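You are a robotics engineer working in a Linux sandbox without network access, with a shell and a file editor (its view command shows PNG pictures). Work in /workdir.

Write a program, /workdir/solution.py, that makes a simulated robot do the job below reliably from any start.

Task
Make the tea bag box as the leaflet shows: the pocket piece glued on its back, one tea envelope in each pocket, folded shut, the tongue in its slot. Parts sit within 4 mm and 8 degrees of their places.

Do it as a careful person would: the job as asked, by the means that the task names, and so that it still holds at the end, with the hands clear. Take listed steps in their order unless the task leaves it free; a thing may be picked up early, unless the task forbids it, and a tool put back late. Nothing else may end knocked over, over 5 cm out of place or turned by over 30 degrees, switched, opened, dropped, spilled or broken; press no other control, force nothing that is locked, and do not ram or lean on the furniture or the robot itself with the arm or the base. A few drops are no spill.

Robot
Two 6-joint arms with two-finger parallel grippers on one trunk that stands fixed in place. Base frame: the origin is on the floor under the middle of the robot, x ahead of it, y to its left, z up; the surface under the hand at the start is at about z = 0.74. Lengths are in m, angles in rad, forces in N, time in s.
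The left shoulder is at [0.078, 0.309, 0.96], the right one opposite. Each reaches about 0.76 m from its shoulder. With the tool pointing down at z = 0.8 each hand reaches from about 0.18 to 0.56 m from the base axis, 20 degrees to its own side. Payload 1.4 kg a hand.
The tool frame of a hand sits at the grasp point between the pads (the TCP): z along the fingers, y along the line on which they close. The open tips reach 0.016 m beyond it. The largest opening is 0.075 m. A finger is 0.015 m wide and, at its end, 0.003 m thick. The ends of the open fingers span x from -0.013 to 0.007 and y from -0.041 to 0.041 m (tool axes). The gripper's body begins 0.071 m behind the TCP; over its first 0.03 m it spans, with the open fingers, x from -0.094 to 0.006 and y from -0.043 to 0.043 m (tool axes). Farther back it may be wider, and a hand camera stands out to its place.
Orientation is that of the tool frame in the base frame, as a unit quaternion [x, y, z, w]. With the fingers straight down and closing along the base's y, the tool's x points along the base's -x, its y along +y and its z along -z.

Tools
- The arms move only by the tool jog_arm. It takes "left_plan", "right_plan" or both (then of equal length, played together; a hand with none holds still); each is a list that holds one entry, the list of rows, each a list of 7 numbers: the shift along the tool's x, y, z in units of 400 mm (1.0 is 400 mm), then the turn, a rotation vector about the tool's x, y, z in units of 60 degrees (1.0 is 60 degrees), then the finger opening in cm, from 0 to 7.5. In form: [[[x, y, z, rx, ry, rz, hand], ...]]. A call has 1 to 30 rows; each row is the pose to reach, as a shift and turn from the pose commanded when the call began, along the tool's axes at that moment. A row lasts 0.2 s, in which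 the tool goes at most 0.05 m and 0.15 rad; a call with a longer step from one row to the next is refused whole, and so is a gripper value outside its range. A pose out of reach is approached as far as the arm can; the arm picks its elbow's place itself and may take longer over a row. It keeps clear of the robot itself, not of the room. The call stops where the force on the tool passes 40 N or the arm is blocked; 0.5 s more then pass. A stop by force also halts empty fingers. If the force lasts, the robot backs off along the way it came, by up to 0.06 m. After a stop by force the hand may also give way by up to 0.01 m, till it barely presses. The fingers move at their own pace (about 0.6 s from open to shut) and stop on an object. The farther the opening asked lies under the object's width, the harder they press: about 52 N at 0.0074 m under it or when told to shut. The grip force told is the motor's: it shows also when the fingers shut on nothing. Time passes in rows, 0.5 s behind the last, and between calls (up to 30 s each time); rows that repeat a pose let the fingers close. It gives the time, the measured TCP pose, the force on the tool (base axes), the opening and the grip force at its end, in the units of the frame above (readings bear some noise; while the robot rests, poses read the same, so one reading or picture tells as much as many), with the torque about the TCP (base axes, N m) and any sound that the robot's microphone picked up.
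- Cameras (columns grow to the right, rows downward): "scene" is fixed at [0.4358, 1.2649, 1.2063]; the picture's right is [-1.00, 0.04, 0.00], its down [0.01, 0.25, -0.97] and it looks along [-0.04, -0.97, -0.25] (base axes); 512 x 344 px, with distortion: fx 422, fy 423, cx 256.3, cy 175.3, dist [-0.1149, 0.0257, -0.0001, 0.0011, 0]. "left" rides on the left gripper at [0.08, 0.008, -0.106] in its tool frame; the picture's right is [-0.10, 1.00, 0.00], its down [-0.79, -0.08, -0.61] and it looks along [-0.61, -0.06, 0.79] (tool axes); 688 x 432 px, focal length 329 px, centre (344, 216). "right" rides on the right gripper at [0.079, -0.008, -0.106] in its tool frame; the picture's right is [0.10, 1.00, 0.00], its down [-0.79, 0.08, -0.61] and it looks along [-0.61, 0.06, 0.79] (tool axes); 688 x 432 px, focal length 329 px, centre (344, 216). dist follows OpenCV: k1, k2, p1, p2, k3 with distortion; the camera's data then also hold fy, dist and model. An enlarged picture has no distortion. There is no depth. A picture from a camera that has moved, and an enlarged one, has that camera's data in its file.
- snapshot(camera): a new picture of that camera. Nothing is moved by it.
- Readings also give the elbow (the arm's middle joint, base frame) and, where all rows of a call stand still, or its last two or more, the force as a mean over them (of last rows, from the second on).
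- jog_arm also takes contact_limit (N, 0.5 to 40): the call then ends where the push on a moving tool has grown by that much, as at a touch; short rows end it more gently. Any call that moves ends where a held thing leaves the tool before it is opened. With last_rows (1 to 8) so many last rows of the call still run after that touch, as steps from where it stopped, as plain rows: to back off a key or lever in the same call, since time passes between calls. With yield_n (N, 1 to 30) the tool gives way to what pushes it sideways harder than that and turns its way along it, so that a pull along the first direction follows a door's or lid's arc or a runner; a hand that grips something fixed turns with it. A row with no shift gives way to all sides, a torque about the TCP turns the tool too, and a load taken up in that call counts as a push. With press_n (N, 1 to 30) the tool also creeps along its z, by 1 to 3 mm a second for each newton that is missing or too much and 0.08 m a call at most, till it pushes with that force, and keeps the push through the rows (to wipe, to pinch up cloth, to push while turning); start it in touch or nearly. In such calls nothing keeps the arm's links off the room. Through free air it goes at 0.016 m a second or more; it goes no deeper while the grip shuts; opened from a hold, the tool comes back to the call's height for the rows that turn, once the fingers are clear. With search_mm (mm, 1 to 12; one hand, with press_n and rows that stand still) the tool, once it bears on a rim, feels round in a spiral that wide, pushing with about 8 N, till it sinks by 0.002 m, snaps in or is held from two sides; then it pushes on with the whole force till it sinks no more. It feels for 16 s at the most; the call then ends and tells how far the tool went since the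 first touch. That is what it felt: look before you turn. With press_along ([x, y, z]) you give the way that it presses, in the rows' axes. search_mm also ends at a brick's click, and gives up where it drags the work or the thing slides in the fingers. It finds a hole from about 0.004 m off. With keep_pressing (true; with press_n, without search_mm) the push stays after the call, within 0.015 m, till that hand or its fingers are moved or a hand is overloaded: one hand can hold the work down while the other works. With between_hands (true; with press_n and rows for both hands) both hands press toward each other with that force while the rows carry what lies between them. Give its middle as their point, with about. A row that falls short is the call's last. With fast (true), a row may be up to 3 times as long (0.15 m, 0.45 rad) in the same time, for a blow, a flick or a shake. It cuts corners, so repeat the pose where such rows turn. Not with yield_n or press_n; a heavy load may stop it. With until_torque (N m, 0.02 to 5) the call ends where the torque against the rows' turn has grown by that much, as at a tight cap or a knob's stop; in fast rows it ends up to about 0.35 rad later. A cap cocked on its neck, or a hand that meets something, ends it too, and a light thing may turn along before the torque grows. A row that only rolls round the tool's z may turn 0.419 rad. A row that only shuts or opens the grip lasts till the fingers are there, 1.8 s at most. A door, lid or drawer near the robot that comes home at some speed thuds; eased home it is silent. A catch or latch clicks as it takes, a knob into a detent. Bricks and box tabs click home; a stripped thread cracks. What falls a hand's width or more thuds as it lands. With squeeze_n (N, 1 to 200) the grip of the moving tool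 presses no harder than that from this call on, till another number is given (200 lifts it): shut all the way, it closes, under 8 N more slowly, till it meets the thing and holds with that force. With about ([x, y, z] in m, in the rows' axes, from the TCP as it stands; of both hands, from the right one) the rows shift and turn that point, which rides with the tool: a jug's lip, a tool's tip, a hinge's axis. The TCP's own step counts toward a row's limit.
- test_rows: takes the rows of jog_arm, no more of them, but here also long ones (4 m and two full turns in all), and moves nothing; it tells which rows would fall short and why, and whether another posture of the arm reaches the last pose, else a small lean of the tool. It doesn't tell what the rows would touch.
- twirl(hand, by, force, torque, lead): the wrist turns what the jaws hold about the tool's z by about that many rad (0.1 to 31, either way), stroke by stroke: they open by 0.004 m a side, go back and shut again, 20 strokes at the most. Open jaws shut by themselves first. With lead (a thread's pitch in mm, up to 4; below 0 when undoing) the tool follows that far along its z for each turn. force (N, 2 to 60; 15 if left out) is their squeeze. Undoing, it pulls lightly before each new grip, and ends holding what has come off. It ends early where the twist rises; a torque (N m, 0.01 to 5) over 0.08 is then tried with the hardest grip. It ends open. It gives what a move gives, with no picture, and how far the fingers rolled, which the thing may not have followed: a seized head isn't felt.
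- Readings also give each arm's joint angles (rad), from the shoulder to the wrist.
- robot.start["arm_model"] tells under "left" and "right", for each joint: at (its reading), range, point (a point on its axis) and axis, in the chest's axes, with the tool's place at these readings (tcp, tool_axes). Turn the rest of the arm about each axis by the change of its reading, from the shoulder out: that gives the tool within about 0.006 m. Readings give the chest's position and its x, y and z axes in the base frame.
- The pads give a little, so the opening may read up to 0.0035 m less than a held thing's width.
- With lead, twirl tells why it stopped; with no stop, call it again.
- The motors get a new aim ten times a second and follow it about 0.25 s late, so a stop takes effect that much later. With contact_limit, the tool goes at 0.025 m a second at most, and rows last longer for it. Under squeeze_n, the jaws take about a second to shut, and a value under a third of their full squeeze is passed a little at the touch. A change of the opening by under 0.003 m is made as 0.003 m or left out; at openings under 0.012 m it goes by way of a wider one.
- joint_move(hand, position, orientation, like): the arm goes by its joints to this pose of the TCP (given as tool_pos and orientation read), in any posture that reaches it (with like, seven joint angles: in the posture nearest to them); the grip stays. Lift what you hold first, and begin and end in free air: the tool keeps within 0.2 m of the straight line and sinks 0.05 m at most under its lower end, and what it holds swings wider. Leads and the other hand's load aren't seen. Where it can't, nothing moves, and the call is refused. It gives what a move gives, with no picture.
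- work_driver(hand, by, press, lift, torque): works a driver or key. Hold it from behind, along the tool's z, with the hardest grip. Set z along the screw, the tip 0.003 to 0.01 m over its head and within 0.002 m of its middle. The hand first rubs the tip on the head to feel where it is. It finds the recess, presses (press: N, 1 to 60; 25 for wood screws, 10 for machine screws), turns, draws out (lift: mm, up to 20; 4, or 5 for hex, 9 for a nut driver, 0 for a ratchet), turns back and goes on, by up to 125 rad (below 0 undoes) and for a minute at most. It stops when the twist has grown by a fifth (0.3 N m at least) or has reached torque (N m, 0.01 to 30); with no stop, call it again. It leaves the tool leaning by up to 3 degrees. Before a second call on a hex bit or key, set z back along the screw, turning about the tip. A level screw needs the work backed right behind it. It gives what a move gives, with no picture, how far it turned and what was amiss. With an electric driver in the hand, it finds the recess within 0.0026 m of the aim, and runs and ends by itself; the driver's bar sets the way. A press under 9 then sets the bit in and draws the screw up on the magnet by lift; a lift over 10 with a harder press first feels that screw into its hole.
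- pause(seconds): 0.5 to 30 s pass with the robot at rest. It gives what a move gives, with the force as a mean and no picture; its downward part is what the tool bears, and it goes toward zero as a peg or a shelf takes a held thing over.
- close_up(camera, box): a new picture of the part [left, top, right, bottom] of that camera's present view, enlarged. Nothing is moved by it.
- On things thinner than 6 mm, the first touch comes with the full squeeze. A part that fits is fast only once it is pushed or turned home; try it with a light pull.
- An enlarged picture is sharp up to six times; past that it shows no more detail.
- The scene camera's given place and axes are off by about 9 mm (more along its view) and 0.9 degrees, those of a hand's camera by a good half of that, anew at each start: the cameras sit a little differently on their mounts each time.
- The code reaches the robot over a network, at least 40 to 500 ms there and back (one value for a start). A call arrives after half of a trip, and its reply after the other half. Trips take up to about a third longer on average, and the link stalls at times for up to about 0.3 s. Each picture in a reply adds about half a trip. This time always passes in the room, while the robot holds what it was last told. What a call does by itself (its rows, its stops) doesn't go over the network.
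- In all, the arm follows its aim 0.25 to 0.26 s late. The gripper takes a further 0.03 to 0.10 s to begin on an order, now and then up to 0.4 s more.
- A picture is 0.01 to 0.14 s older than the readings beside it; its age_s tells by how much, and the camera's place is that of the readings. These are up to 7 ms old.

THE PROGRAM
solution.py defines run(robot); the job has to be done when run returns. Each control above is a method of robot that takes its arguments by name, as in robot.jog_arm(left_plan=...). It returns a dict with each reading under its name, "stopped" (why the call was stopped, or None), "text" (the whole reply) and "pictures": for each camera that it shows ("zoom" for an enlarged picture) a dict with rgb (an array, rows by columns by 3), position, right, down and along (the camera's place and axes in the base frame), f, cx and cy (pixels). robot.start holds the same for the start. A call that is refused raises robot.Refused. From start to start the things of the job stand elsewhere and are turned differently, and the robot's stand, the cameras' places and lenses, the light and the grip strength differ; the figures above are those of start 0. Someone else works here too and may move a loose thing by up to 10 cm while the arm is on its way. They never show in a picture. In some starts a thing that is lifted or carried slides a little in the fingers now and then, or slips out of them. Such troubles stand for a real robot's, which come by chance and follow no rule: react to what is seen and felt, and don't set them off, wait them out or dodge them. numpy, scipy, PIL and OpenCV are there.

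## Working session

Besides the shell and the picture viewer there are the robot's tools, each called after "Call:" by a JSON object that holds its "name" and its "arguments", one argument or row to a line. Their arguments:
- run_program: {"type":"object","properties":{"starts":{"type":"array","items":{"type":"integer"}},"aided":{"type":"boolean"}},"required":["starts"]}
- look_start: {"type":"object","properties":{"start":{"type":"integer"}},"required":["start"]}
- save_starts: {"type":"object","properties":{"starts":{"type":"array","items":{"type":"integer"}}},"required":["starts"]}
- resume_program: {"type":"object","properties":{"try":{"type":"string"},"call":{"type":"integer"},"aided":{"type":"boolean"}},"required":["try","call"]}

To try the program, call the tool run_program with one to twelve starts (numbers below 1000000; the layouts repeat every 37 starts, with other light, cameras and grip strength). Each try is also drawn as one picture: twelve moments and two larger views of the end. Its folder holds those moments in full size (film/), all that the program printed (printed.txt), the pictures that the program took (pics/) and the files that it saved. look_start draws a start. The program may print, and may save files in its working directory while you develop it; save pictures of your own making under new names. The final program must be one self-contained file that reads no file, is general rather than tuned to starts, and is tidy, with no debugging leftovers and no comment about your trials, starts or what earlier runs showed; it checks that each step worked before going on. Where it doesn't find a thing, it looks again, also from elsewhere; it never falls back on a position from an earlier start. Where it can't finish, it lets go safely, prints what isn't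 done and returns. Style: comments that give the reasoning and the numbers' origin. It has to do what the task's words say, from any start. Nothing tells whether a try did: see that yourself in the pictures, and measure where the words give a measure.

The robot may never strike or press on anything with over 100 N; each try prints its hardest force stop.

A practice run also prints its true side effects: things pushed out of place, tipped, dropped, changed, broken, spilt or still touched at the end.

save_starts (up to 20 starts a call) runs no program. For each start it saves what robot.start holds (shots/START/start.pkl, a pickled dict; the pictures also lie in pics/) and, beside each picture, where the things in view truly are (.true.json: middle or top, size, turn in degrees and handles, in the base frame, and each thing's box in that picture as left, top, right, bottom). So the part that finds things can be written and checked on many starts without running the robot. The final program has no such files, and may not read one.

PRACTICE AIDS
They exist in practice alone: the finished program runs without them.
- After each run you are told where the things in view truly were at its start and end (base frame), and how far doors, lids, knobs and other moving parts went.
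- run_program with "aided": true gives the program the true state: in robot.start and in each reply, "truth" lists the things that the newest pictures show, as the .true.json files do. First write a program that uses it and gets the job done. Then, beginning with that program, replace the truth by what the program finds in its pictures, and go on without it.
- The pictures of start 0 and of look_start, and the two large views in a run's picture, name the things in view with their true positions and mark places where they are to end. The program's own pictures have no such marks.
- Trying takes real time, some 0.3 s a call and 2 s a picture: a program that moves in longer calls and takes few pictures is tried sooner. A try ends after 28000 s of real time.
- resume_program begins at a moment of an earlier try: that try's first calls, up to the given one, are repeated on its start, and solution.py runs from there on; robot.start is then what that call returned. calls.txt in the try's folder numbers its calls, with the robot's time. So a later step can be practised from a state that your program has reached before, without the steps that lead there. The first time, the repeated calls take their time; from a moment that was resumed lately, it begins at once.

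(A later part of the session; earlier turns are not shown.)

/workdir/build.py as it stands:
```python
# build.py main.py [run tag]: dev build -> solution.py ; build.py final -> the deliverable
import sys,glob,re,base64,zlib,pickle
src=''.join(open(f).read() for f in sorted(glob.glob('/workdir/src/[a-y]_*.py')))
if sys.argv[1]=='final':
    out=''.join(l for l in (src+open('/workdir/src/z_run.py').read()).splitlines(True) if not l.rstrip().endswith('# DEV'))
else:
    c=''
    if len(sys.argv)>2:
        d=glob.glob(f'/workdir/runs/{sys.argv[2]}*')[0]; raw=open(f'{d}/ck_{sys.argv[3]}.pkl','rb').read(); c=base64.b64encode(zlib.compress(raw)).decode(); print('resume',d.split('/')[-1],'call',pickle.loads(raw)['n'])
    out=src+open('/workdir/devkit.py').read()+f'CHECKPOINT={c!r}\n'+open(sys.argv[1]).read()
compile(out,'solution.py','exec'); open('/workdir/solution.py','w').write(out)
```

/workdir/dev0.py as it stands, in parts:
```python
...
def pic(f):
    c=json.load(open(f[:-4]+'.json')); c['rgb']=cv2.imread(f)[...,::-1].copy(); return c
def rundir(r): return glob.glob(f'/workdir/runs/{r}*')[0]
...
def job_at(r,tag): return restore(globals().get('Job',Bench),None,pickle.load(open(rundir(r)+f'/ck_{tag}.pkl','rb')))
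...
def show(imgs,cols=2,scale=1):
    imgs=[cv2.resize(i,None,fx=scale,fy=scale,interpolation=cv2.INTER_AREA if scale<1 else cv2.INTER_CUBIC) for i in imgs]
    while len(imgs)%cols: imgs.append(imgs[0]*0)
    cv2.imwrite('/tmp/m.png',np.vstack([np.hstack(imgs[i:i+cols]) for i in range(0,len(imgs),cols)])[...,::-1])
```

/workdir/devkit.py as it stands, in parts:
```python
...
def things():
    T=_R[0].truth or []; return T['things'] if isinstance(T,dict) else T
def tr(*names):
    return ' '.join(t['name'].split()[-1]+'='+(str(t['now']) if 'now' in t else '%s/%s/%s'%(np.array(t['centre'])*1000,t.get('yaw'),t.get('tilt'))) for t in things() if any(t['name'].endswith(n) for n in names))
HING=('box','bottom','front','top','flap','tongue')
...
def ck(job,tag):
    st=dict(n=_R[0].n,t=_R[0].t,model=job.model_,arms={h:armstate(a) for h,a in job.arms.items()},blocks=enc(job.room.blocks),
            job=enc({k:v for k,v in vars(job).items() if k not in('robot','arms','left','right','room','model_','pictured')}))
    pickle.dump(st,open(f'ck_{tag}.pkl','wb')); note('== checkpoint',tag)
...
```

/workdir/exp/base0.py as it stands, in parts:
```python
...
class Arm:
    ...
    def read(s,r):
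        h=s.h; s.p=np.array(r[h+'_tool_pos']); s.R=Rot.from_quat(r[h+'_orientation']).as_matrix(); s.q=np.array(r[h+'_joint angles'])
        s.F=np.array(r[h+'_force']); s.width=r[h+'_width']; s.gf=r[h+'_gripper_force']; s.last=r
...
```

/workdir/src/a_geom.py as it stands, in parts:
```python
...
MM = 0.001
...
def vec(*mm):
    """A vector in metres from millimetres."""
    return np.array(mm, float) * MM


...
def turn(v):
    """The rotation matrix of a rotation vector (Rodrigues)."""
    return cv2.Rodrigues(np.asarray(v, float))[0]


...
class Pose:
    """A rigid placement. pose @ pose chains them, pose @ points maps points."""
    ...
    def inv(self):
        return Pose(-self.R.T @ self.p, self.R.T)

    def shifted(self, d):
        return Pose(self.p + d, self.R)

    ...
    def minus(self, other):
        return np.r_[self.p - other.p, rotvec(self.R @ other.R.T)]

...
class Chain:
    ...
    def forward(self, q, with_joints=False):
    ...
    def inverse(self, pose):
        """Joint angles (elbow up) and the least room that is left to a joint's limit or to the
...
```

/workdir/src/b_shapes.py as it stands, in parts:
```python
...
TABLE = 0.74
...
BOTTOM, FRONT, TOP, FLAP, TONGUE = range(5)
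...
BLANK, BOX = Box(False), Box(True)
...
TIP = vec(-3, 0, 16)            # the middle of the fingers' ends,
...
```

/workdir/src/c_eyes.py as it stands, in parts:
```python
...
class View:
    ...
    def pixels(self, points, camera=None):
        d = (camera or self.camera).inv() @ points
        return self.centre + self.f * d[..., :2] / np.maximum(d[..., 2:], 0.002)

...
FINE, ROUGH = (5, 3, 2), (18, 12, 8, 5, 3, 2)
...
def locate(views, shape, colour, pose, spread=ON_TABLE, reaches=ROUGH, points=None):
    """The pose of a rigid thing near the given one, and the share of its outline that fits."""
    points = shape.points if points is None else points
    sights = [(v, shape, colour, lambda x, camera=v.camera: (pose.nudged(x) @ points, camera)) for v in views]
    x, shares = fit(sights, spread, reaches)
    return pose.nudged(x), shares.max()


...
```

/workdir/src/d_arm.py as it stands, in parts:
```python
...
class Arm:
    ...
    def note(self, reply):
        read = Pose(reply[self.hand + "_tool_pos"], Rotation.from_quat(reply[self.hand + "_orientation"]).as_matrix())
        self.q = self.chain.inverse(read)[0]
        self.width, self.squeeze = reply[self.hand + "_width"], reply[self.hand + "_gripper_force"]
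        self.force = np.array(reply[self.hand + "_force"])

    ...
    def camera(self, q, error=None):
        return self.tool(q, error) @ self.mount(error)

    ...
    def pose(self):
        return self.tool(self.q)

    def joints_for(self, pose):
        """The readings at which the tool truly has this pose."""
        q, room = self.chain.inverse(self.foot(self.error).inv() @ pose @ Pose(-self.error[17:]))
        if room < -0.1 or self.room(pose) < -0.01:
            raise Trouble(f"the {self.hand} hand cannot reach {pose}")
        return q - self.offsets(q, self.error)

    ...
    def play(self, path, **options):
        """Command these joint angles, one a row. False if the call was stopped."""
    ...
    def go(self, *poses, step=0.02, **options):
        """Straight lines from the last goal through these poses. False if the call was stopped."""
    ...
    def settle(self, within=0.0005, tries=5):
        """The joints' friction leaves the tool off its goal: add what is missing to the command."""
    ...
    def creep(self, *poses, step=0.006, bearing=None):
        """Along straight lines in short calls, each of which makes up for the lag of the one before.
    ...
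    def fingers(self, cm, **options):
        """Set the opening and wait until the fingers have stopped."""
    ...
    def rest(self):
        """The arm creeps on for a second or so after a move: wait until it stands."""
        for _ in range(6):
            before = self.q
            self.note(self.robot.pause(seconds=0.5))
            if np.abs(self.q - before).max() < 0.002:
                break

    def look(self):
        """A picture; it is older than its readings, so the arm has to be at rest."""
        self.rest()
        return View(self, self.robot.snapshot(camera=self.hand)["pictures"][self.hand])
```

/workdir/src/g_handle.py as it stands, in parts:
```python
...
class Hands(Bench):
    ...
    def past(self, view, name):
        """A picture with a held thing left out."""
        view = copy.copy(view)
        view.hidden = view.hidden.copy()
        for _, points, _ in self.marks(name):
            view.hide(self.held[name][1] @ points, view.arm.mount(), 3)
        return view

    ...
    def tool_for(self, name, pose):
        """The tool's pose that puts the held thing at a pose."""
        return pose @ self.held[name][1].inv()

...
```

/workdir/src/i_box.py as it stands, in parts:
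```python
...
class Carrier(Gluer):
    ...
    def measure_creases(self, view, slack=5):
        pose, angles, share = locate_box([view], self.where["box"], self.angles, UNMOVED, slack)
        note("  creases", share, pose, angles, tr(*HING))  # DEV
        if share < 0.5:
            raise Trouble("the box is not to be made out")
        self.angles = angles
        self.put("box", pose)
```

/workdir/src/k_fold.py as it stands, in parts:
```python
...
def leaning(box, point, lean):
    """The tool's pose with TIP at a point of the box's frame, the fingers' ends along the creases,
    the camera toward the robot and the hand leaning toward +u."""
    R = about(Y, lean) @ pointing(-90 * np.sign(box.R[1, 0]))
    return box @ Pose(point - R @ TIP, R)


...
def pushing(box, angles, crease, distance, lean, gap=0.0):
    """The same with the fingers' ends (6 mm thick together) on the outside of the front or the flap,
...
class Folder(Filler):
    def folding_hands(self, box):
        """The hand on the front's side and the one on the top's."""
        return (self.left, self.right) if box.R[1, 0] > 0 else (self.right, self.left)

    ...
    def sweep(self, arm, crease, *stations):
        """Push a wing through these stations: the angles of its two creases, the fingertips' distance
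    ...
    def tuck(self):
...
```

View /tmp/m.png

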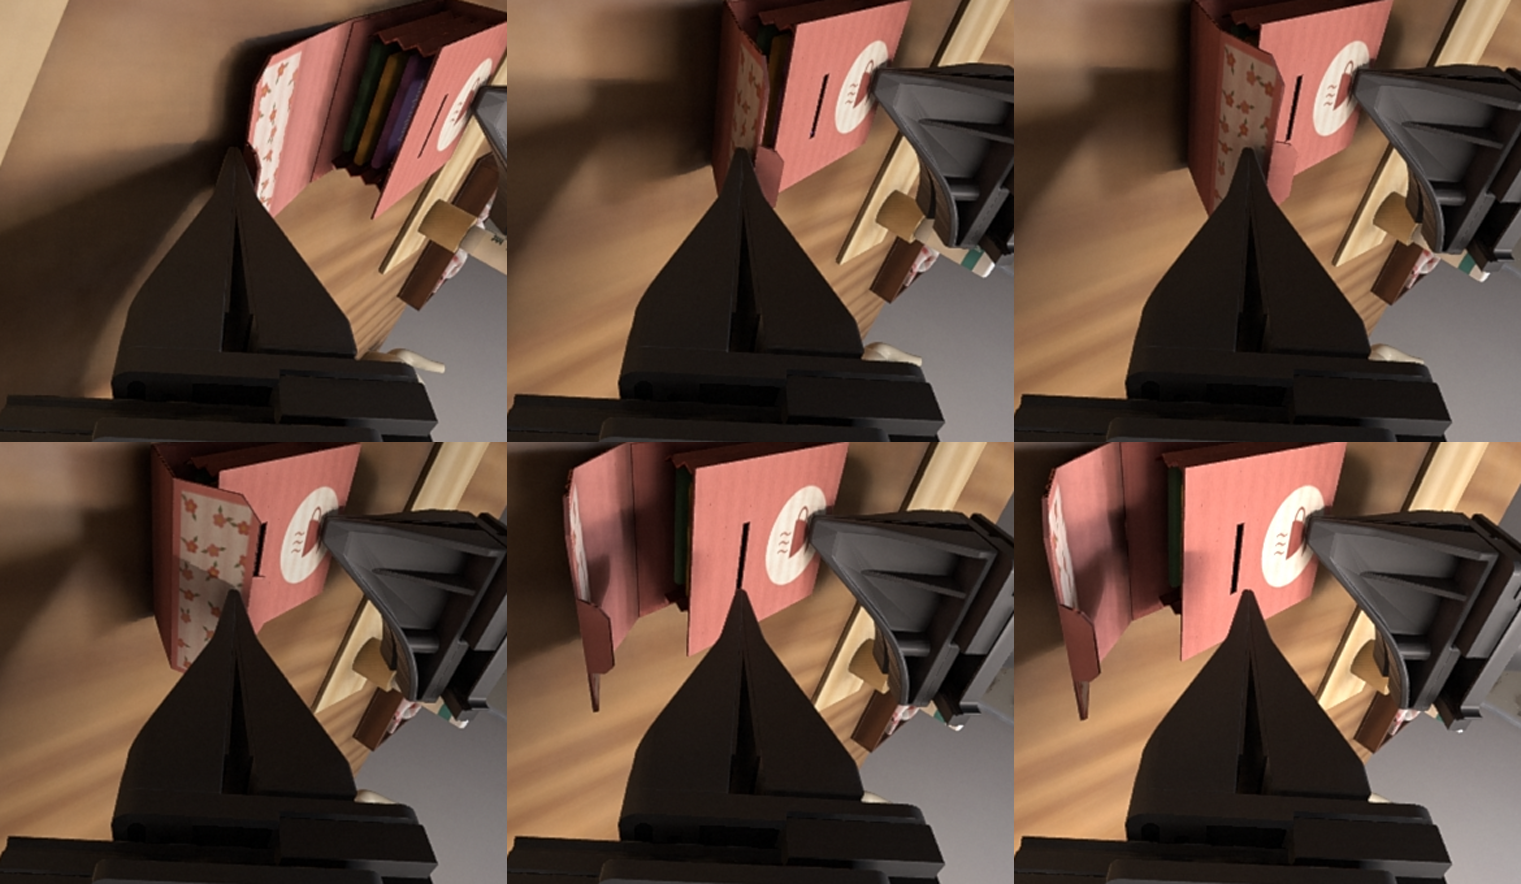

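```bash
cd /workdir && cat > /tmp/t.py <<'E'
import pickle,glob,numpy as np
np.set_printoptions(precision=2,suppress=True)
for run in ('027_start0','029','030','046','047','048'):
    d=glob.glob(f'/workdir/runs/{run}*')[0]; lg=pickle.load(open(d+'/log.pkl','rb'))
    seen={}
    for v in lg['views']:
        T=v['truth'] or []; T=T['things'] if isinstance(T,dict) else T; T={t['name']:t for t in T}
        if 'tea bag box' in T and 'pleated pocket piece' in T:
            b,p=T['tea bag box'],T['pleated pocket piece']; dd=(np.array(p['centre'])-b['centre'])*1000; a=np.radians(b['yaw']-90)
            if np.linalg.norm(dd[:2])<6 and dd[2]<22 and b['tilt']==0: seen[tuple(b['centre']+p['centre'])]=(v['n'],dd[0]*np.cos(a)+dd[1]*np.sin(a),-dd[0]*np.sin(a)+dd[1]*np.cos(a),dd[2],p['yaw']-b['yaw'])
    S=np.array(list(seen.values()))
    if len(S): print(run,len(S),S[:,1:].mean(0),S[:,1].round(1))
E
python3 /tmp/t.py; tail -22 runs/046*/out.txt | cut -c1-220; sed -n '/^def main/,$p' runs/046*/solution.py
```

```text
027_start0 1 [ 1.78  0.91 20.    1.  ] [1.8]
029 7 [ 0.96  0.78 20.    0.14] [1.8 0.6 1.  0.7 1.  1.  0.7]
030 8 [ 1.06  0.45 20.    0.  ] [0.7 1.  1.2 1.2 1.2 1.  1.  1.2]
046 1 [-0.89 -0.45 18.    0.  ] [-0.9]
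047 8 [-1.38 -0.17 18.    0.  ] [-0.9 -1.9 -1.3 -2.2 -1.  -1.  -1.9 -1. ]
048 10 [-1.54  0.2  18.1   0.  ] [-1.9 -1.3 -1.3 -2.2 -1.  -1.  -2.  -2.  -1.  -2. ]
#325 t433 touch [([0.435, 0.03, 0.741], 63.0, 0, [0.74, 0.741]), ([0.434, 0.031, 0.76], 63.0, 1, [0.741, 0.779])] [ 4.6 -2.5 3.5]
#325 t433 ([ 8.  -0.1 22.4] mm, [  -0.  -178.4    0.4] deg) ('left', ([ 8.8 -0.2 23.5] mm, [ -0.1 178.6  -0.1] deg))
#328 t436 off [([0.435, 0.03, 0.741], 63.0, 0, [0.74, 0.741]), ([0.433, 0.031, 0.759], 63.0, 0, [0.741, 0.777])] [-0.4 0.7 -1.5]
#339 t453 9.0
#340 t453 pressed [([0.435, 0.03, 0.741], 63.0, 0, [0.74, 0.741]), ([0.433, 0.031, 0.759], 63.0, 0, [0.741, 0.777])] [-2.7 1.2 10.3]
#340 t453 [-0.93 0.31 -1.13]
#342 t464 10s [([0.435, 0.03, 0.741], 63.0, 0, [0.74, 0.741]), ([0.434, 0.031, 0.759], 63.0, 0, [0.741, 0.777])] [-2.7 1.2 10.3]
#344 t465 off [([0.435, 0.03, 0.741], 63.0, 0, [0.74, 0.741]), ([0.434, 0.031, 0.759], 63.0, 0, [0.741, 0.777])] [ 0.5 -0.9 -1.5]
#353 t475 8.3
#354 t475 pressed [([0.435, 0.03, 0.741], 63.0, 0, [0.74, 0.741]), ([0.434, 0.031, 0.759], 63.0, 0, [0.741, 0.777])] [-3.4 3. 7.8]
#354 t475 [-0.39 -0.34 -0.14]
#356 t486 10s [([0.435, 0.03, 0.741], 63.0, 0, [0.74, 0.741]), ([0.434, 0.03, 0.759], 63.0, 0, [0.741, 0.777])] [-3.4 3. 7.8]
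#358 t488 off [([0.435, 0.03, 0.741], 63.0, 0, [0.74, 0.741]), ([0.434, 0.03, 0.759], 63.0, 0, [0.741, 0.777])] [ 0.5 -0.3 -1.1]
#361 t491   sight box 0.9897 ([433.2  35.1 741.2] mm, [ -0.   -0.3 -26.6] deg) [-0.85 1. 0.53]
#361 t491 == checkpoint piece
#361 t491 end cpu 0.8454
def main(job):
    self=job; arm=job.left
    def st(tag):
        job.robot.snapshot(camera='left'); note(tag,pz(),arm.force)
    arm.press(-Z,2.5,.015); st('touch'); note(self.where['box'].inv()@arm.pose, self.held['piece'])
    self.let_go("piece", None,.04); st('off')
    arm.fingers(0)
    box=self.where['box']; R=pointing(box.yaw,25)
    for u,w in ((24,27.4),(-37,.8)):
        p=Pose(box@vec(u,0,w)-R@TOE,R)
        arm.go(p.shifted(Z*(.05-w*MM)))
        arm.creep(p.shifted(Z*.004),step=.012); note(arm.press(-Z,8,.015)); st('pressed'); note((arm.pose.p-p.p)/MM)
        self.robot.pause(seconds=10); st('10s')
        arm.go(arm.goal.shifted(Z*(.055-w*MM))); st('off')
    self.glued = True
    self.put("box", self.where["box"])
    arm.fingers(7.5)
    self.sight(self.look(arm), "box"); ck(job,'piece')
```

```bash
cd /workdir
cat > m2.py <<'E'
def main(job):
    self=job; box=self.where['box']; holder,arm=self.folding_hands(box)
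    arm.go(leaning(box, vec(-140, 0, 40), -45), step=0.015)
    self.measure_creases(self.look(arm), 2)
    box, (top, flap) = self.where["box"], self.angles[TOP:TONGUE]
    start = pushing(box, self.angles, FLAP, 21.5, -45)
    start = start.shifted(Z * max(0, TABLE + 0.003 - (start @ TIP)[2]))
    arm.creep(start.shifted(box.R @ vec(-15, 0, 0)), step=0.012)
    arm.settle()
    arm.creep(start)
    self.sweep(arm, FLAP, (top + 5, flap + 1, 21.5, -45), (30, 5, 21.5, -45), (55, 5, 21.5, -45), (55, 5, -8, -45))
    ck(job,'t55')
    for a in range(58,101,3):
        ang=self.angles.copy(); ang[TOP:TONGUE]=a,5
        arm.creep(pushing(box,ang,FLAP,-8,-45)); self.robot.snapshot(camera=arm.hand); note(a,tr(*HING,'piece'),arm.force@box.R)
        if np.linalg.norm(arm.force)>14: break
    self.robot.pause(seconds=3)
    for a in (85,75,65,55):
        ang[TOP]=a
        arm.creep(pushing(box,ang,FLAP,-8,-45)); self.robot.snapshot(camera=arm.hand); note(a,tr(*HING,'piece'),arm.force@box.R)
E
python3 build.py m2.py 050 felt
```

```text
resume 050_start0 call 905
```

Call:
{"name": "resume_program", "arguments": {
  "try": "050_start0",
  "call": 905,
  "aided": true
}}

```text
start 0: the program ran to its end; ended at 1166 s after 74 calls; force stops 0; side effects: cozy front is still touched; cozy flap is still touched; picture: runs/051_start0/film.png
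truly, at the start (base frame, m): tea bag box middle [0.435, 0.03, 0.741], turned 63.0 degrees; pleated pocket piece middle [0.379, 0.334, 0.792], turned -93.0 degrees; tea envelope middle [0.486, -0.25, 0.782], turned -110.0 degrees; tea envelope middle [0.318, -0.187, 0.782], turned -110.0 degrees; tea envelope middle [0.402, -0.218, 0.782], turned -110.0 degrees; sachet board middle [0.402, -0.218, 0.753], turned -110.0 degrees; tea bag box bottom middle [0.493, 0.001, 0.741], turned to 0.0 degrees (shut 90.0, open 0.0); tea bag box top middle [0.376, 0.06, 0.741], turned to 0.0 degrees (shut 90.0, open 0.0); craft glue middle [0.521, 0.326, 0.814], turned -93.0 degrees; glue board middle [0.436, 0.331, 0.765], turned -93.0 degrees; tea bag box front middle [0.549, -0.028, 0.741], turned to 0.0 degrees (shut 90.0, open 0.0); tea bag box flap middle [0.345, 0.075, 0.741], turned to 0.0 degrees (shut 90.0, open 0.0); tea bag box tongue middle [0.327, 0.084, 0.741], turned to 0.0 degrees (shut 90.0, open 0.0); tea towel middle [0.576, 0.567, 0.761], its own corners [[0.457, 0.638, 0.747], [0.457, 0.482, 0.759], [0.693, 0.496, 0.747], [0.693, 0.637, 0.747]], 32% lying open; linen tray middle [0.575, 0.565, 0.76], turned -90.0 degrees; leaflet middle [0.764, -0.067, 0.873], turned -110.0 degrees
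truly, at the end (base frame, m): tea bag box middle [0.346, 0.068, 0.741], turned -167.0 degrees; pleated pocket piece middle [0.346, 0.067, 0.759], turned -167.0 degrees; tea envelope middle [0.342, 0.075, 0.745], turned -167.0 degrees; tea envelope middle [0.346, 0.076, 0.754], turned -167.0 degrees; tea envelope middle [0.343, 0.075, 0.763], turned -166.0 degrees; tea bag box flap middle [0.365, -0.015, 0.779], turned to 2.8 degrees (shut 90.0, open 0.0); tea bag box tongue middle [0.368, -0.023, 0.794], turned to 65.1 degrees (shut 90.0, open 0.0); tea bag box front middle [0.346, 0.067, 0.778], turned to 87.1 degrees (shut 90.0, open 0.0); tea bag box bottom middle [0.335, 0.112, 0.76], turned to 93.6 degrees (shut 90.0, open 0.0); tea bag box top middle [0.36, 0.009, 0.755], turned to 43.6 degrees (shut 90.0, open 0.0); sachet board middle [0.402, -0.218, 0.753], turned -110.0 degrees; glue board middle [0.412, 0.328, 0.765], turned -94.0 degrees; craft glue middle [0.496, 0.323, 0.814], turned -89.0 degrees; leaflet middle [0.764, -0.067, 0.873], turned -110.0 degrees
truly, parts that move: tea bag box bottom turns from 90 (shut) to 0 (open) degrees: 0 at the start, 0 to 93.6 on the way, 93.6 at the end; tea bag box top turns from 90 (shut) to 0 (open) degrees: 0 at the start, 0 to 62.8 on the way, 43.6 at the end; tea bag box front turns from 90 (shut) to 0 (open) degrees: 0 at the start, 0 to 87.3 on the way, 87.1 at the end; tea bag box flap turns from 90 (shut) to 0 (open) degrees: 0 at the start, -0.6 to 7.2 on the way, 2.8 at the end; tea bag box tongue turns from 90 (shut) to 0 (open) degrees: 0 at the start, 0 to 122 on the way, 65.1 at the end
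```

```bash
cd /workdir && ./o 051 230 | sed 's/bottom=93.5//; s/front=87.2//; s/tongue=65.1//' | tail -32
```

```text
/workdir/runs/051_start0
#909 t1112   creases 0.9639 ([350.4  53.9 739.4] mm, [ -0.2  -0.6 102.3] deg) [89.65 90.73 8.88 -0.02 87.94] box=[348.  50. 741.]/-167.0/0    flap=0.4 top=8.1
#923 t1126 [13.88 0.98] 21.5 box=[348.  50. 741.]/-167.0/0  flap=0.4   top=9.7 [ 1.8 -1.1 -1.7]
#925 t1127 [21.94 2.99] 21.5 box=[348.  50. 741.]/-167.0/0  flap=2.2   top=17.9 [ 1.4 -1.5 -1.3]
#927 t1129 [30. 5.] 21.5 box=[348.  50. 741.]/-167.0/0  flap=5.1   top=26.6 [-0.6 -1.6 -0.5]
#929 t1130 [38.33 5. ] 21.5 box=[348.  50. 741.]/-167.0/0  flap=6.6   top=35.3 [ 1.5 0.2 -1.3]
#931 t1131 [46.67 5. ] 21.5 box=[348.  50. 741.]/-167.0/0  flap=6.5   top=44.2 [ 2.9 -0.1 -1.6]
#933 t1133 [55. 5.] 21.5 box=[348.  50. 741.]/-167.0/0  flap=6.4   top=52.7 [ 1.5 0.4 -0.8]
#935 t1134 [55. 5.] 11.6667 box=[348.  50. 741.]/-167.0/0  flap=5.5   top=54.0 [ 0. -1.1 0.9]
#937 t1136 [55. 5.] 1.8333 box=[348.  50. 741.]/-167.0/0 flap=2.4   top=53.7  [ 0.9 -0.7 0.9]
#939 t1137 [55. 5.] -8.0 box=[348.  50. 741.]/-167.0/0 flap=6.0  top=52.4   [ 0.2 -0.6 0.3]
#939 t1137 == checkpoint t55
#941 t1138 58 box=[348.  50. 741.]/-167.0/0 piece=[348.  49. 759.]/-167.0/0 flap=6.0  top=52.5   [-1.86 1.33 0.02]
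#943 t1139 61 box=[348.  51. 741.]/-167.0/0 piece=[348.  49. 759.]/-167.0/0 flap=6.5  top=53.5   [-1.86 0.41 -0.09]
#945 t1140 64 box=[348.  51. 741.]/-167.0/0 piece=[348.  49. 759.]/-167.0/0 flap=6.6 top=53.9    [-2.56 -2.3 -1.61]
#947 t1142 67 box=[348.  51. 741.]/-167.0/0 piece=[348.  49. 759.]/-167.0/0 flap=5.5 top=55.3    [-3.15 -1.76 -1.2 ]
#949 t1143 70 box=[348.  51. 741.]/-167.0/0 piece=[348.  49. 759.]/-167.0/0 flap=4.6 top=56.3  bottom=93.4  [-2.97 0.98 -2.48]
#951 t1144 73 box=[348.  51. 741.]/-167.0/0 piece=[348.  50. 759.]/-167.0/0 flap=2.2 top=58.5  bottom=93.4  [-3.48 1.89 -0.97]
#953 t1145 76 box=[348.  51. 741.]/-167.0/0 piece=[348.  50. 759.]/-167.0/0 flap=1.4 top=60.3  bottom=93.4 front=87.3 [-4.39 0.56 -1.48]
#955 t1146 79 box=[348.  52. 741.]/-167.0/0 piece=[348.  50. 759.]/-167.0/0 flap=1.4 top=61.4  bottom=93.4 front=87.3 [-5.13 0.93 -2.18]
#957 t1148 82 box=[348.  53. 741.]/-167.0/0 piece=[348.  52. 759.]/-167.0/0 flap=1.4 top=61.7  bottom=93.4 front=87.3 [-5.62 -2.76 -0.3 ]
#959 t1149 85 box=[347.  54. 741.]/-167.0/0 piece=[348.  53. 759.]/-167.0/0 flap=1.4 top=62.7  bottom=93.4 front=87.3 [-5.76 0.87 -2.77]
#961 t1150 88 box=[347.  58. 742.]/-167.0/1 piece=[347.  57. 760.]/-167.0/2 flap=2.4 top=58.0  front=87.3 bottom=93.4 [-3.01 -1.07 -2.2 ]
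#963 t1151 91 box=[347.  59. 742.]/-167.0/2 piece=[347.  58. 760.]/-167.0/2 flap=1.4 top=60.3  front=87.3 bottom=93.4 [-4.78 1.56 -1.07]
#965 t1152 94 box=[347.  60. 742.]/-166.0/2 piece=[347.  59. 761.]/-166.0/2 flap=1.4 top=62.3  front=87.3 bottom=93.4 [-4.98 -0.74 -1.39]
#967 t1154 97 box=[347.  61. 742.]/-166.0/2 piece=[347.  60. 760.]/-166.0/2 flap=1.4 top=62.2 front=87.3  bottom=93.4 [-5.56 0.81 -0.48]
#969 t1155 100 box=[346.  66. 742.]/-166.0/2 piece=[346.  65. 761.]/-166.0/2 flap=1.4 front=87.3 top=58.2  bottom=93.4 [-4.72 1.85 -0.47]
#973 t1161 85 box=[346.  66. 742.]/-166.0/2 piece=[346.  65. 761.]/-166.0/2 flap=5.1   top=52.5 bottom=93.4 [-0.69 -0.76 -1.4 ]
#975 t1163 75 box=[346.  67. 741.]/-166.0/1 piece=[346.  66. 760.]/-166.0/1 flap=6.1  front=87.3 top=50.0 bottom=93.4 [ 0.15 -0.23 -1.1 ]
#977 t1164 65 box=[346.  68. 741.]/-166.0/0 piece=[346.  67. 759.]/-166.0/0 flap=3.7  front=87.1 top=48.1 bottom=93.6 [0.16 2.11 0.32]
#979 t1166 55 box=[346.  68. 741.]/-167.0/0 piece=[346.  67. 759.]/-167.0/0 flap=2.8  front=87.1 bottom=93.6 top=43.6 [1.19 0.75 1.2 ]
#979 t1166 end cpu 1.1107
```

```bash
cd /workdir
cat > m3.py <<'E'
def pz(): return [(t['centre'],t['yaw'],t['tilt'],t['foot_top_z']) for t in things() if t['name'] in('tea bag box','pleated pocket piece')]
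def main(job):
    self=job; arm=job.left
    def zoom(view,u):
        for v in (-30,30):
            c=view.pixels(self.where['box']@vec(u,v,0)); self.robot.close_up(camera='left',box=[int(c[0]-57),int(c[1]-36),int(c[0]+57),int(c[1]+36)])
    def st(tag):
        job.robot.snapshot(camera='left'); note(tag,pz(),arm.force)
    note(self.where['box'].inv()@arm.pose, self.held['piece'])
    rng=np.random.default_rng(0)
    for k in range(5):
        off=vec(*rng.uniform(-1,1,2),3) if k<4 else vec(0,0,3)
        goal=self.tool_for('piece',self.where['box'].shifted(off)); arm.go(goal); out=[]
        for i in range(12):
            miss=goal.minus(arm.pose); out.append('%.2f/%.2f'%(np.linalg.norm(miss[:2])/MM,np.degrees(miss[5])))
            if np.linalg.norm(miss[:2])<.00015 and abs(miss[5])<.002 and abs(miss[2])<.0005: break
            arm.trim = np.clip(arm.trim + 0.8 * (arm.joints_for(goal) - arm.q), -0.025, 0.025); arm.go(goal)
        view=self.look(arm); v=self.past(view,'piece')
        box,sh=locate([v],BLANK,'card',self.where['box'],(.003,.003,.003,.02,.02,.03),FINE)
        note(*out); note('   rest',goal.minus(arm.pose)[:3]/MM,'piece in box',box.inv()@arm.pose@self.held['piece'][1],sh,pz())
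    side=np.sign((self.where['box'].inv()@view.camera.p)[0]); zoom(view,45*side)
    arm.go(self.tool_for('piece',self.where['box'].shifted(Z*.001)),step=.002); view=self.look(arm); st('low')
    held=self.held['piece']
    arm.fingers(7.5); view=self.look(arm); st('open'); zoom(view,45*side)
    self.robot.pause(seconds=15); st('15 s')
    arm.fingers(0,squeeze_n=8); st('shut')
    arm.go(arm.goal.shifted(Z*.012),step=.004); st('lifted')
E
python3 build.py m3.py 045 hover
```

```text
resume 045_start0 call 319
```

Call:
{"name": "resume_program", "arguments": {
  "try": "045_start0",
  "call": 319,
  "aided": true
}}

```text
start 0: the program ran to its end; ended at 522 s after 92 calls; force stops 0; side effects: cozy pockets is still touched; picture: runs/052_start0/film.png
truly, at the start (base frame, m): tea bag box middle [0.435, 0.03, 0.741], turned 63.0 degrees; pleated pocket piece middle [0.379, 0.334, 0.792], turned -93.0 degrees; tea envelope middle [0.486, -0.25, 0.782], turned -110.0 degrees; tea envelope middle [0.318, -0.187, 0.782], turned -110.0 degrees; tea envelope middle [0.402, -0.218, 0.782], turned -110.0 degrees; sachet board middle [0.402, -0.218, 0.753], turned -110.0 degrees; tea bag box bottom middle [0.493, 0.001, 0.741], turned to 0.0 degrees (shut 90.0, open 0.0); tea bag box top middle [0.376, 0.06, 0.741], turned to 0.0 degrees (shut 90.0, open 0.0); craft glue middle [0.521, 0.326, 0.814], turned -93.0 degrees; glue board middle [0.436, 0.331, 0.765], turned -93.0 degrees; tea bag box front middle [0.549, -0.028, 0.741], turned to 0.0 degrees (shut 90.0, open 0.0); tea bag box flap middle [0.345, 0.075, 0.741], turned to 0.0 degrees (shut 90.0, open 0.0); tea bag box tongue middle [0.327, 0.084, 0.741], turned to 0.0 degrees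 (shut 90.0, open 0.0); tea towel middle [0.576, 0.567, 0.761], its own corners [[0.457, 0.638, 0.747], [0.457, 0.482, 0.759], [0.693, 0.496, 0.747], [0.693, 0.637, 0.747]], 32% lying open; linen tray middle [0.575, 0.565, 0.76], turned -90.0 degrees; leaflet middle [0.764, -0.067, 0.873], turned -110.0 degrees
truly, at the end (base frame, m): tea bag box middle [0.436, 0.03, 0.749], turned 63.0 degrees; pleated pocket piece middle [0.435, 0.031, 0.769], turned 63.0 degrees; tea envelope middle [0.486, -0.25, 0.782], turned -110.0 degrees; tea envelope middle [0.318, -0.187, 0.782], turned -110.0 degrees; tea envelope middle [0.402, -0.218, 0.782], turned -110.0 degrees; tea bag box bottom middle [0.494, 0.001, 0.749], turned to 0.1 degrees (shut 90.0, open 0.0); tea bag box top middle [0.377, 0.06, 0.749], turned to 0.1 degrees (shut 90.0, open 0.0); tea bag box flap middle [0.346, 0.075, 0.75], turned to -0.0 degrees (shut 90.0, open 0.0); tea bag box front middle [0.551, -0.027, 0.749], turned to -0.1 degrees (shut 90.0, open 0.0); sachet board middle [0.402, -0.218, 0.753], turned -110.0 degrees; glue board middle [0.412, 0.328, 0.765], turned -94.0 degrees; craft glue middle [0.496, 0.323, 0.814], turned -89.0 degrees; leaflet middle [0.764, -0.067, 0.873], turned -110.0 degrees
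truly, parts that move: tea bag box bottom turns from 90 (shut) to 0 (open) degrees: 0 at the start, 0 to 0.2 on the way, 0.1 at the end; tea bag box top turns from 90 (shut) to 0 (open) degrees: 0 at the start, 0 to 0.1 on the way, 0.1 at the end; tea bag box front turns from 90 (shut) to 0 (open) degrees: 0 at the start, -0.1 to 0 on the way, -0.1 at the end; tea bag box flap turns from 90 (shut) to 0 (open) degrees: 0 at the start, 0 to 0 on the way, -0 at the end; tea bag box tongue turns from 90 (shut) to 0 (open) degrees: 0 at the start, 0 to 0 on the way, 0 at the end
```

```bash
cd /workdir && ./o 052 260; ls runs/052*/pics | grep png | tr '\n' ' '
```

```text
/workdir/runs/052_start0
#319 t429 ([ 8.4  0.1 28.8] mm, [   0.1 -178.4    0.2] deg) ('left', ([ 8.8 -0.2 23.5] mm, [ -0.1 178.6  -0.1] deg))
#335 t443 0.91/0.08 1.37/0.08 1.69/0.08 1.95/0.09 1.95/-0.25 1.83/-0.14 0.32/0.09 0.71/0.09 1.31/-0.03 0.92/0.08 0.95/0.09 0.51/0.09
#335 t443    rest [ 1.06 -1.16 0.9 ] piece in box ([-1.1 -0.5  0.3] mm, [ 0.   0.3 -0.2] deg) 0.9851 [([0.435, 0.031, 0.742], 63.0, 0, [0.741, 0.743]), ([0.434, 0.031, 0.762], 63.0, 1, [0.743, 0.781])]
#347 t454 1.39/0.09 1.21/0.09 0.11/-0.14 0.11/-0.14 0.62/-0.14 2.80/-0.02 1.21/-0.02 0.93/-0.02 0.13/-0.02
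#347 t454    rest [0.17 0.11 0.03] piece in box ([-0.5 -0.7  0.2] mm, [ 0.1  0.4 -0.1] deg) 0.9571 [([0.436, 0.029, 0.744], 64.0, 0, [0.743, 0.745]), ([0.434, 0.03, 0.764], 64.0, 1, [0.745, 0.782])]
#362 t467 1.23/-0.25 0.79/0.09 0.67/-0.02 1.22/-0.03 1.88/-0.14 0.29/0.08 0.42/0.08 1.45/0.23 2.43/0.09 1.55/0.09 0.34/0.09 1.13/0.20
#362 t467    rest [-1.32 1.1 -1.96] piece in box ([ 2.  -0.9  0.2] mm, [-0.1  0.3  0. ] deg) 0.9701 [([0.439, 0.03, 0.746], 63.0, 1, [0.745, 0.747]), ([0.438, 0.03, 0.766], 63.0, 1, [0.747, 0.784])]
#377 t481 2.13/0.22 1.85/-0.03 1.15/-0.02 1.59/-0.03 0.55/-0.03 0.75/0.09 0.40/-0.03 0.36/-0.03 0.44/-0.02 0.77/0.09 1.07/0.09 1.30/-0.14
#377 t481    rest [-0.93 1.32 -1.86] piece in box ([ 1.5 -0.7  0. ] mm, [ 0.1  0.4 -0.1] deg) 0.9853 [([0.438, 0.029, 0.746], 64.0, 1, [0.745, 0.747]), ([0.437, 0.03, 0.766], 64.0, 1, [0.747, 0.784])]
#392 t494 1.85/-0.14 1.77/-0.25 1.66/0.20 2.10/-0.14 0.41/-0.14 0.22/-0.03 0.22/-0.03 1.10/0.20 1.95/0.09 0.56/-0.02 0.56/-0.02 0.99/0.20
#392 t494    rest [ 0.02 -0.32 -0.18] piece in box ([-0.2 -0.9  0.4] mm, [ 0.   0.4 -0. ] deg) 0.971 [([0.436, 0.03, 0.744], 63.0, 0, [0.743, 0.745]), ([0.435, 0.03, 0.764], 63.0, 1, [0.745, 0.783])]
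#398 t497 low [([0.436, 0.03, 0.742], 63.0, 0, [0.741, 0.743]), ([0.434, 0.031, 0.762], 63.0, 1, [0.743, 0.78])] [-2.9 1.3 0.1]
#402 t500 open [([0.436, 0.03, 0.741], 63.0, 0, [0.74, 0.741]), ([0.435, 0.031, 0.761], 63.0, 1, [0.742, 0.779])] [ 0.8 -0.1 -0.5]
#406 t517 15 s [([0.436, 0.03, 0.741], 63.0, 0, [0.74, 0.741]), ([0.435, 0.031, 0.761], 63.0, 1, [0.742, 0.779])] [ 0.8 -0.1 -0.5]
#409 t520 shut [([0.436, 0.03, 0.741], 63.0, 0, [0.74, 0.742]), ([0.435, 0.031, 0.761], 63.0, 1, [0.742, 0.779])] [ 2.8 -2.6 0.7]
#411 t522 lifted [([0.436, 0.03, 0.749], 63.0, 0, [0.748, 0.75]), ([0.435, 0.031, 0.769], 63.0, 1, [0.75, 0.788])] [-0.8 -0.4 -1.8]
#411 t522 end cpu 1.3088
362_left.png 378_left.png 391_left.png 406_left.png 422_left.png 437_left.png 438_zoom.png 439_zoom.png 442_left.png 443_left.png 446_left.png 447_left.png 448_zoom.png 450_zoom.png 452_left.png 455_left.png 457_left.png 
```

```bash
cd /workdir
cat > /tmp/t.py <<'E'
exec(open('dev0.py').read())
d=rundir('052'); show([cv2.resize(pic(f'{d}/pics/{f}.png')['rgb'],(688,432)) for f in ('437_left','447_left','438_zoom','448_zoom')],2,1)
job=job_at('045','hover'); arm=job.left; cmd=arm.command.copy()
for n,name,kw,r in pickle.load(open(d+'/log.pkl','rb'))['log']:
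    if name=='snapshot' or n>378: continue
    if name=='jog_arm':
        row=np.array(kw['left_plan'][0][-1]); P=arm.chain.forward(cmd)@Pose(row[:3]*.4,turn(row[3:6]*np.radians(60))); cmd=arm.chain.inverse(P)[0]
    arm.note(r)
    if n==320: q0=arm.q.copy()
    print(n,name[0],' '.join('%5.1f>%5.1f |'%(a,b) for a,b in zip((cmd-q0)*1000,(arm.q-q0)*1000)))
E
python3 /tmp/t.py
```

```text
320 j  -0.1>  0.0 |  -6.3>  0.0 |  17.5>  0.0 |  -9.0>  0.0 |   3.4>  0.0 |   2.8>  0.0 |
321 j  -1.1> -2.2 | -10.9> -6.5 |  25.8> 15.4 | -14.6> -7.0 |   4.5> -0.7 |   2.7> -2.2 |
322 j  -0.5> -1.4 | -10.3> -6.7 |  21.8> 22.9 | -14.7>-14.4 |   6.2> -0.8 |   4.4> -1.4 |
323 j  -0.4> -1.6 |  -9.6> -3.5 |  11.8> -3.0 |  -8.8> -2.4 |   7.9> -0.6 |   5.4> -1.5 |
324 j  -0.3> -1.1 | -11.5>-11.8 |  22.6> 31.7 | -12.6>-19.1 |   9.5>  1.8 |   6.4>  4.8 |
325 j  -0.5> -1.4 |  -6.7> -7.9 |   5.6>  2.3 |  -2.9> -4.4 |   9.1>  2.0 |   2.5>  2.6 |
326 j  -0.5>  0.3 |  -5.0> -2.0 |  12.1>  1.9 |  -5.1> -2.0 |   8.6>  5.2 |   0.3>  0.3 |
327 j  -1.8> -0.7 |  -8.0>  0.2 |  19.0> -3.0 |  -9.1> -0.1 |   5.5>  3.4 |  -0.1> -0.7 |
328 j  -2.3> -2.8 | -12.7> -2.3 |  29.7>  9.9 | -14.7> -4.9 |   3.8>  1.1 |   0.4> -0.9 |
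329 j  -1.1> -1.3 | -15.5> -0.8 |  30.1>  5.2 | -16.4> -1.8 |   4.0>  1.1 |   1.0> -1.3 |
330 j  -1.1>  0.0 | -19.5> -6.9 |  34.3> 16.7 | -20.7>-10.1 |   4.2>  4.5 |   1.9>  0.0 |
331 j  -2.2> -0.7 | -18.7> -7.5 |  29.3> 10.7 | -18.2> -8.7 |   1.8>  2.3 |   1.8> -0.7 |
332 j  -2.7> -1.6 | -17.3>-12.2 |  29.0> 27.3 | -16.9>-16.2 |   1.0>  2.6 |   2.2> -1.6 |
333 p  -2.7> -1.9 | -17.3> -9.6 |  29.0> 22.8 | -16.9>-12.4 |   1.0>  1.9 |   2.2> -1.9 |
334 p  -2.7> -1.9 | -17.3> -9.7 |  29.0> 22.6 | -16.9>-12.2 |   1.0>  1.9 |   2.2> -1.9 |
336 j  -0.6> -0.9 | -23.2>-11.1 |  40.8> 25.0 | -22.7>-13.1 |   0.8>  1.9 |   4.2> -0.9 |
337 j   0.8>  0.5 | -23.6>-12.9 |  38.4> 27.9 | -22.5>-14.2 |   0.3>  1.8 |   6.5>  0.5 |
338 j   1.0>  0.5 | -22.6>-14.6 |  33.7> 25.6 | -21.5>-14.7 |  -0.1>  1.5 |   7.7>  4.4 |
339 j   1.2>  0.5 | -20.2>-14.6 |  30.9> 25.6 | -20.0>-14.7 |  -0.3>  1.5 |   5.7>  4.4 |
340 j   1.4> -0.7 | -17.8>-13.7 |  28.0> 27.8 | -18.5>-17.8 |  -0.5>  1.5 |   3.8>  3.3 |
341 j   2.6>  1.2 | -16.2> -5.4 |  23.5> -2.6 | -14.6> -2.0 |  -0.7>  2.0 |   2.7>  3.3 |
342 j   2.2>  0.9 | -21.0>-16.8 |  43.0> 35.4 | -23.3>-19.6 |  -1.3>  2.6 |   1.7>  2.8 |
343 j   2.1>  2.1 | -16.8>-11.8 |  32.4> 18.9 | -17.9>-12.6 |  -2.4>  2.3 |   1.0>  4.1 |
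344 j   1.0>  1.5 | -16.7>-11.4 |  34.9> 21.4 | -18.1>-12.9 |  -3.2>  3.4 |  -0.8>  3.5 |
345 p   1.0>  1.4 | -16.7> -8.3 |  34.9> 15.9 | -18.1> -8.7 |  -3.2>  2.6 |  -0.8>  3.4 |
346 p   1.0>  1.4 | -16.7> -8.3 |  34.9> 15.9 | -18.1> -8.7 |  -3.2>  2.6 |  -0.8>  3.4 |
348 j  -3.5> -2.6 | -14.6> -9.1 |  30.8> 20.4 | -16.0>-10.5 |  -3.1>  1.8 |  -5.4>  3.3 |
349 j  -4.5> -3.5 | -14.8> -3.4 |  28.7>  2.9 | -16.2> -2.4 |  -3.4>  3.4 | -10.1> -3.4 |
350 j  -4.7> -2.5 | -19.6> -8.5 |  40.4> 17.5 | -22.8>-10.0 |  -5.0>  2.6 |  -9.4> -0.5 |
351 j  -5.7> -2.4 | -20.3> -9.1 |  40.6> 21.0 | -23.3>-11.2 |  -6.0>  1.9 | -11.1> -0.5 |
352 j  -6.8> -7.8 | -20.5> -5.3 |  38.0> 14.5 | -22.9> -5.5 |  -6.3> -1.5 | -12.8> -3.9 |
353 j  -3.6> -5.0 | -23.9>-10.9 |  40.6> 22.1 | -27.2>-16.4 |  -4.0> -2.1 | -11.7> -5.0 |
354 j  -2.7> -4.7 | -22.7>-13.5 |  37.2> 26.6 | -22.7>-20.1 |  -1.1> -1.3 |  -9.7> -4.7 |
355 j  -1.9> -2.3 | -19.5> -9.2 |  30.3>  6.6 | -15.3> -4.7 |   1.1>  3.1 |  -8.1> -4.7 |
356 j  -3.1> -3.0 | -19.6>-13.8 |  39.1> 36.5 | -20.1>-19.3 |  -0.2>  3.0 |  -6.4> -3.0 |
357 j  -3.7> -5.0 | -16.2> -9.5 |  24.2> 11.0 | -13.3> -9.6 |  -1.4>  1.3 |  -6.1> -5.0 |
358 j  -2.7> -3.1 | -16.1> -7.8 |  29.7> 15.8 | -14.2> -9.0 |  -1.2>  2.7 |  -4.2> -3.1 |
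359 j  -3.2> -3.5 | -17.4> -9.9 |  31.2> 23.1 | -15.5>-12.3 |  -2.2>  1.9 |  -3.7> -5.5 |
360 j  -3.4> -3.6 | -17.0> -7.7 |  27.0>  5.4 | -14.2> -5.8 |  -2.6>  1.3 |  -1.4> -3.5 |
361 p  -3.4> -3.6 | -17.0> -7.7 |  27.0>  5.4 | -14.2> -5.8 |  -2.6>  1.3 |  -1.4> -3.5 |
363 j  -2.4> -2.3 | -18.3> -8.8 |  29.4>  7.7 | -15.4> -8.8 |  -2.7>  2.0 |  -0.5> -4.6 |
364 j  -2.7> -3.9 | -19.6> -7.7 |  39.2> 25.1 | -17.8>-12.9 |  -3.2>  0.3 |   2.0> -2.0 |
365 j  -1.8> -3.8 | -21.9> -9.2 |  35.1> 11.2 | -17.0> -7.5 |  -2.4>  2.3 |   2.4> -1.8 |
366 j  -0.9> -3.7 | -23.0>-12.2 |  42.1> 29.9 | -20.4>-15.9 |  -3.1> -0.7 |   2.6> -1.7 |
367 j  -0.2> -2.2 | -21.7> -7.1 |  34.3>  9.0 | -17.2> -3.8 |  -1.4>  0.8 |   2.7> -0.2 |
368 j  -0.6> -2.2 | -24.4> -7.7 |  42.9> 18.7 | -23.7>-10.2 |  -0.9>  1.9 |   1.7> -2.2 |
369 j  -1.1> -3.4 | -26.7> -7.1 |  43.9> 16.1 | -25.0> -9.0 |  -1.3>  0.0 |   2.2> -1.4 |
370 j  -0.6> -2.8 | -29.4> -9.2 |  46.9> 16.1 | -27.2>-10.6 |  -0.2>  1.6 |   2.1> -0.8 |
371 j  -0.5> -2.4 | -30.4>-12.6 |  50.0> 22.0 | -28.2>-15.0 |  -0.3>  2.3 |   1.5> -0.4 |
372 j  -0.9> -2.7 | -28.8>-13.8 |  48.3> 28.8 | -25.7>-16.8 |  -1.0>  0.8 |   0.6> -2.7 |
373 j  -0.9> -1.6 | -26.3>-12.8 |  41.4> 16.6 | -21.8>-11.1 |  -0.5>  3.1 |   1.5> -1.6 |
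374 j  -1.8> -3.4 | -24.4>-15.2 |  44.1> 35.3 | -22.4>-21.2 |  -1.8>  2.6 |   1.5>  0.5 |
375 j  -1.2> -1.7 | -20.8> -5.1 |  32.1>  1.2 | -15.0> -1.6 |  -2.8>  2.3 |  -0.1>  2.2 |
376 p  -1.2> -1.7 | -20.8> -5.1 |  32.1>  1.2 | -15.0> -1.6 |  -2.8>  2.3 |  -0.1>  2.2 |
378 j  -0.3> -1.4 | -20.3> -7.2 |  30.9>  5.7 | -14.4> -6.6 |  -3.0>  1.2 |   0.7>  2.6 |
```

```bash
cd /workdir && cat > m3.py <<'E'
def main(job):
    self=job; arm=job.left
    arm.go(arm.goal.shifted(Z*.02)); arm.rest(); arm.trim=np.zeros(6); arm.go(arm.goal); arm.rest()
    P0=arm.goal; R=self.where['box'].R
    def s(): return '%5.2f %5.2f %5.2f'%tuple((arm.pose.p-P0.p)@R/MM)
    def move(d,rows=1,still=0):
        q=arm.joints_for(P0.shifted(R@vec(*d))); c=arm.command
        arm.play([c+(q-c)*(i+1)/rows for i in range(rows)]+[q]*still); a=s(); arm.note(self.robot.pause(seconds=.5)); b=s(); arm.note(self.robot.pause(seconds=1.5)); note(d,rows,still,'|',a,'|',b,'|',s())
    for i in range(3): move((0,0,0))
    for u in (.5,1,1.5,2,2.5,3,2.5,2,1.5,1,.5,0,-.5,-1): move((u,0,0))
    for u in (0,1,2,3,2,1,0): move((u,0,0),5)
    for u in (6,0,-6,0,6,.5,6,1): move((u,0,0),4,2)
    for w in (1,2,3,2,1,0): move((0,0,w))
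E
python3 build.py m3.py 045 hover
```

```text
resume 045_start0 call 319
```

Call:
{"name": "resume_program", "arguments": {
  "try": "045_start0",
  "call": 319,
  "aided": true
}}

```text
start 0: the program ran to its end; ended at 611 s after 119 calls; force stops 0; side effects: cozy pockets is still touched; picture: runs/053_start0/film.png
truly, at the start (base frame, m): tea bag box middle [0.435, 0.03, 0.741], turned 63.0 degrees; pleated pocket piece middle [0.379, 0.334, 0.792], turned -93.0 degrees; tea envelope middle [0.486, -0.25, 0.782], turned -110.0 degrees; tea envelope middle [0.318, -0.187, 0.782], turned -110.0 degrees; tea envelope middle [0.402, -0.218, 0.782], turned -110.0 degrees; sachet board middle [0.402, -0.218, 0.753], turned -110.0 degrees; tea bag box bottom middle [0.493, 0.001, 0.741], turned to 0.0 degrees (shut 90.0, open 0.0); tea bag box top middle [0.376, 0.06, 0.741], turned to 0.0 degrees (shut 90.0, open 0.0); craft glue middle [0.521, 0.326, 0.814], turned -93.0 degrees; glue board middle [0.436, 0.331, 0.765], turned -93.0 degrees; tea bag box front middle [0.549, -0.028, 0.741], turned to 0.0 degrees (shut 90.0, open 0.0); tea bag box flap middle [0.345, 0.075, 0.741], turned to 0.0 degrees (shut 90.0, open 0.0); tea bag box tongue middle [0.327, 0.084, 0.741], turned to 0.0 degrees (shut 90.0, open 0.0); tea towel middle [0.576, 0.567, 0.761], its own corners [[0.457, 0.638, 0.747], [0.457, 0.482, 0.759], [0.693, 0.496, 0.747], [0.693, 0.637, 0.747]], 32% lying open; linen tray middle [0.575, 0.565, 0.76], turned -90.0 degrees; leaflet middle [0.764, -0.067, 0.873], turned -110.0 degrees
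truly, at the end (base frame, m): tea bag box middle [0.435, 0.03, 0.741], turned 63.0 degrees; pleated pocket piece middle [0.434, 0.031, 0.786], turned 63.0 degrees; tea envelope middle [0.486, -0.25, 0.782], turned -110.0 degrees; tea envelope middle [0.318, -0.187, 0.782], turned -110.0 degrees; tea envelope middle [0.402, -0.218, 0.782], turned -110.0 degrees; tea bag box bottom middle [0.493, 0.001, 0.741], turned to 0.1 degrees (shut 90.0, open 0.0); tea bag box top middle [0.376, 0.06, 0.741], turned to 0.1 degrees (shut 90.0, open 0.0); tea bag box flap middle [0.345, 0.075, 0.741], turned to -0.0 degrees (shut 90.0, open 0.0); tea bag box front middle [0.549, -0.028, 0.741], turned to -0.0 degrees (shut 90.0, open 0.0); sachet board middle [0.402, -0.218, 0.753], turned -110.0 degrees; craft glue middle [0.496, 0.323, 0.814], turned -89.0 degrees; glue board middle [0.412, 0.328, 0.765], turned -94.0 degrees; leaflet middle [0.764, -0.067, 0.873], turned -110.0 degrees
truly, parts that move: tea bag box bottom turns from 90 (shut) to 0 (open) degrees: 0 at the start, 0 to 0.1 on the way, 0.1 at the end; tea bag box top turns from 90 (shut) to 0 (open) degrees: 0 at the start, 0 to 0.1 on the way, 0.1 at the end; tea bag box front turns from 90 (shut) to 0 (open) degrees: 0 at the start, 0 to 0 on the way, -0 at the end; tea bag box flap turns from 90 (shut) to 0 (open) degrees: 0 at the start, 0 to 0 on the way, -0 at the end; tea bag box tongue turns from 90 (shut) to 0 (open) degrees: 0 at the start, 0 to 0 on the way, 0 at the end
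```

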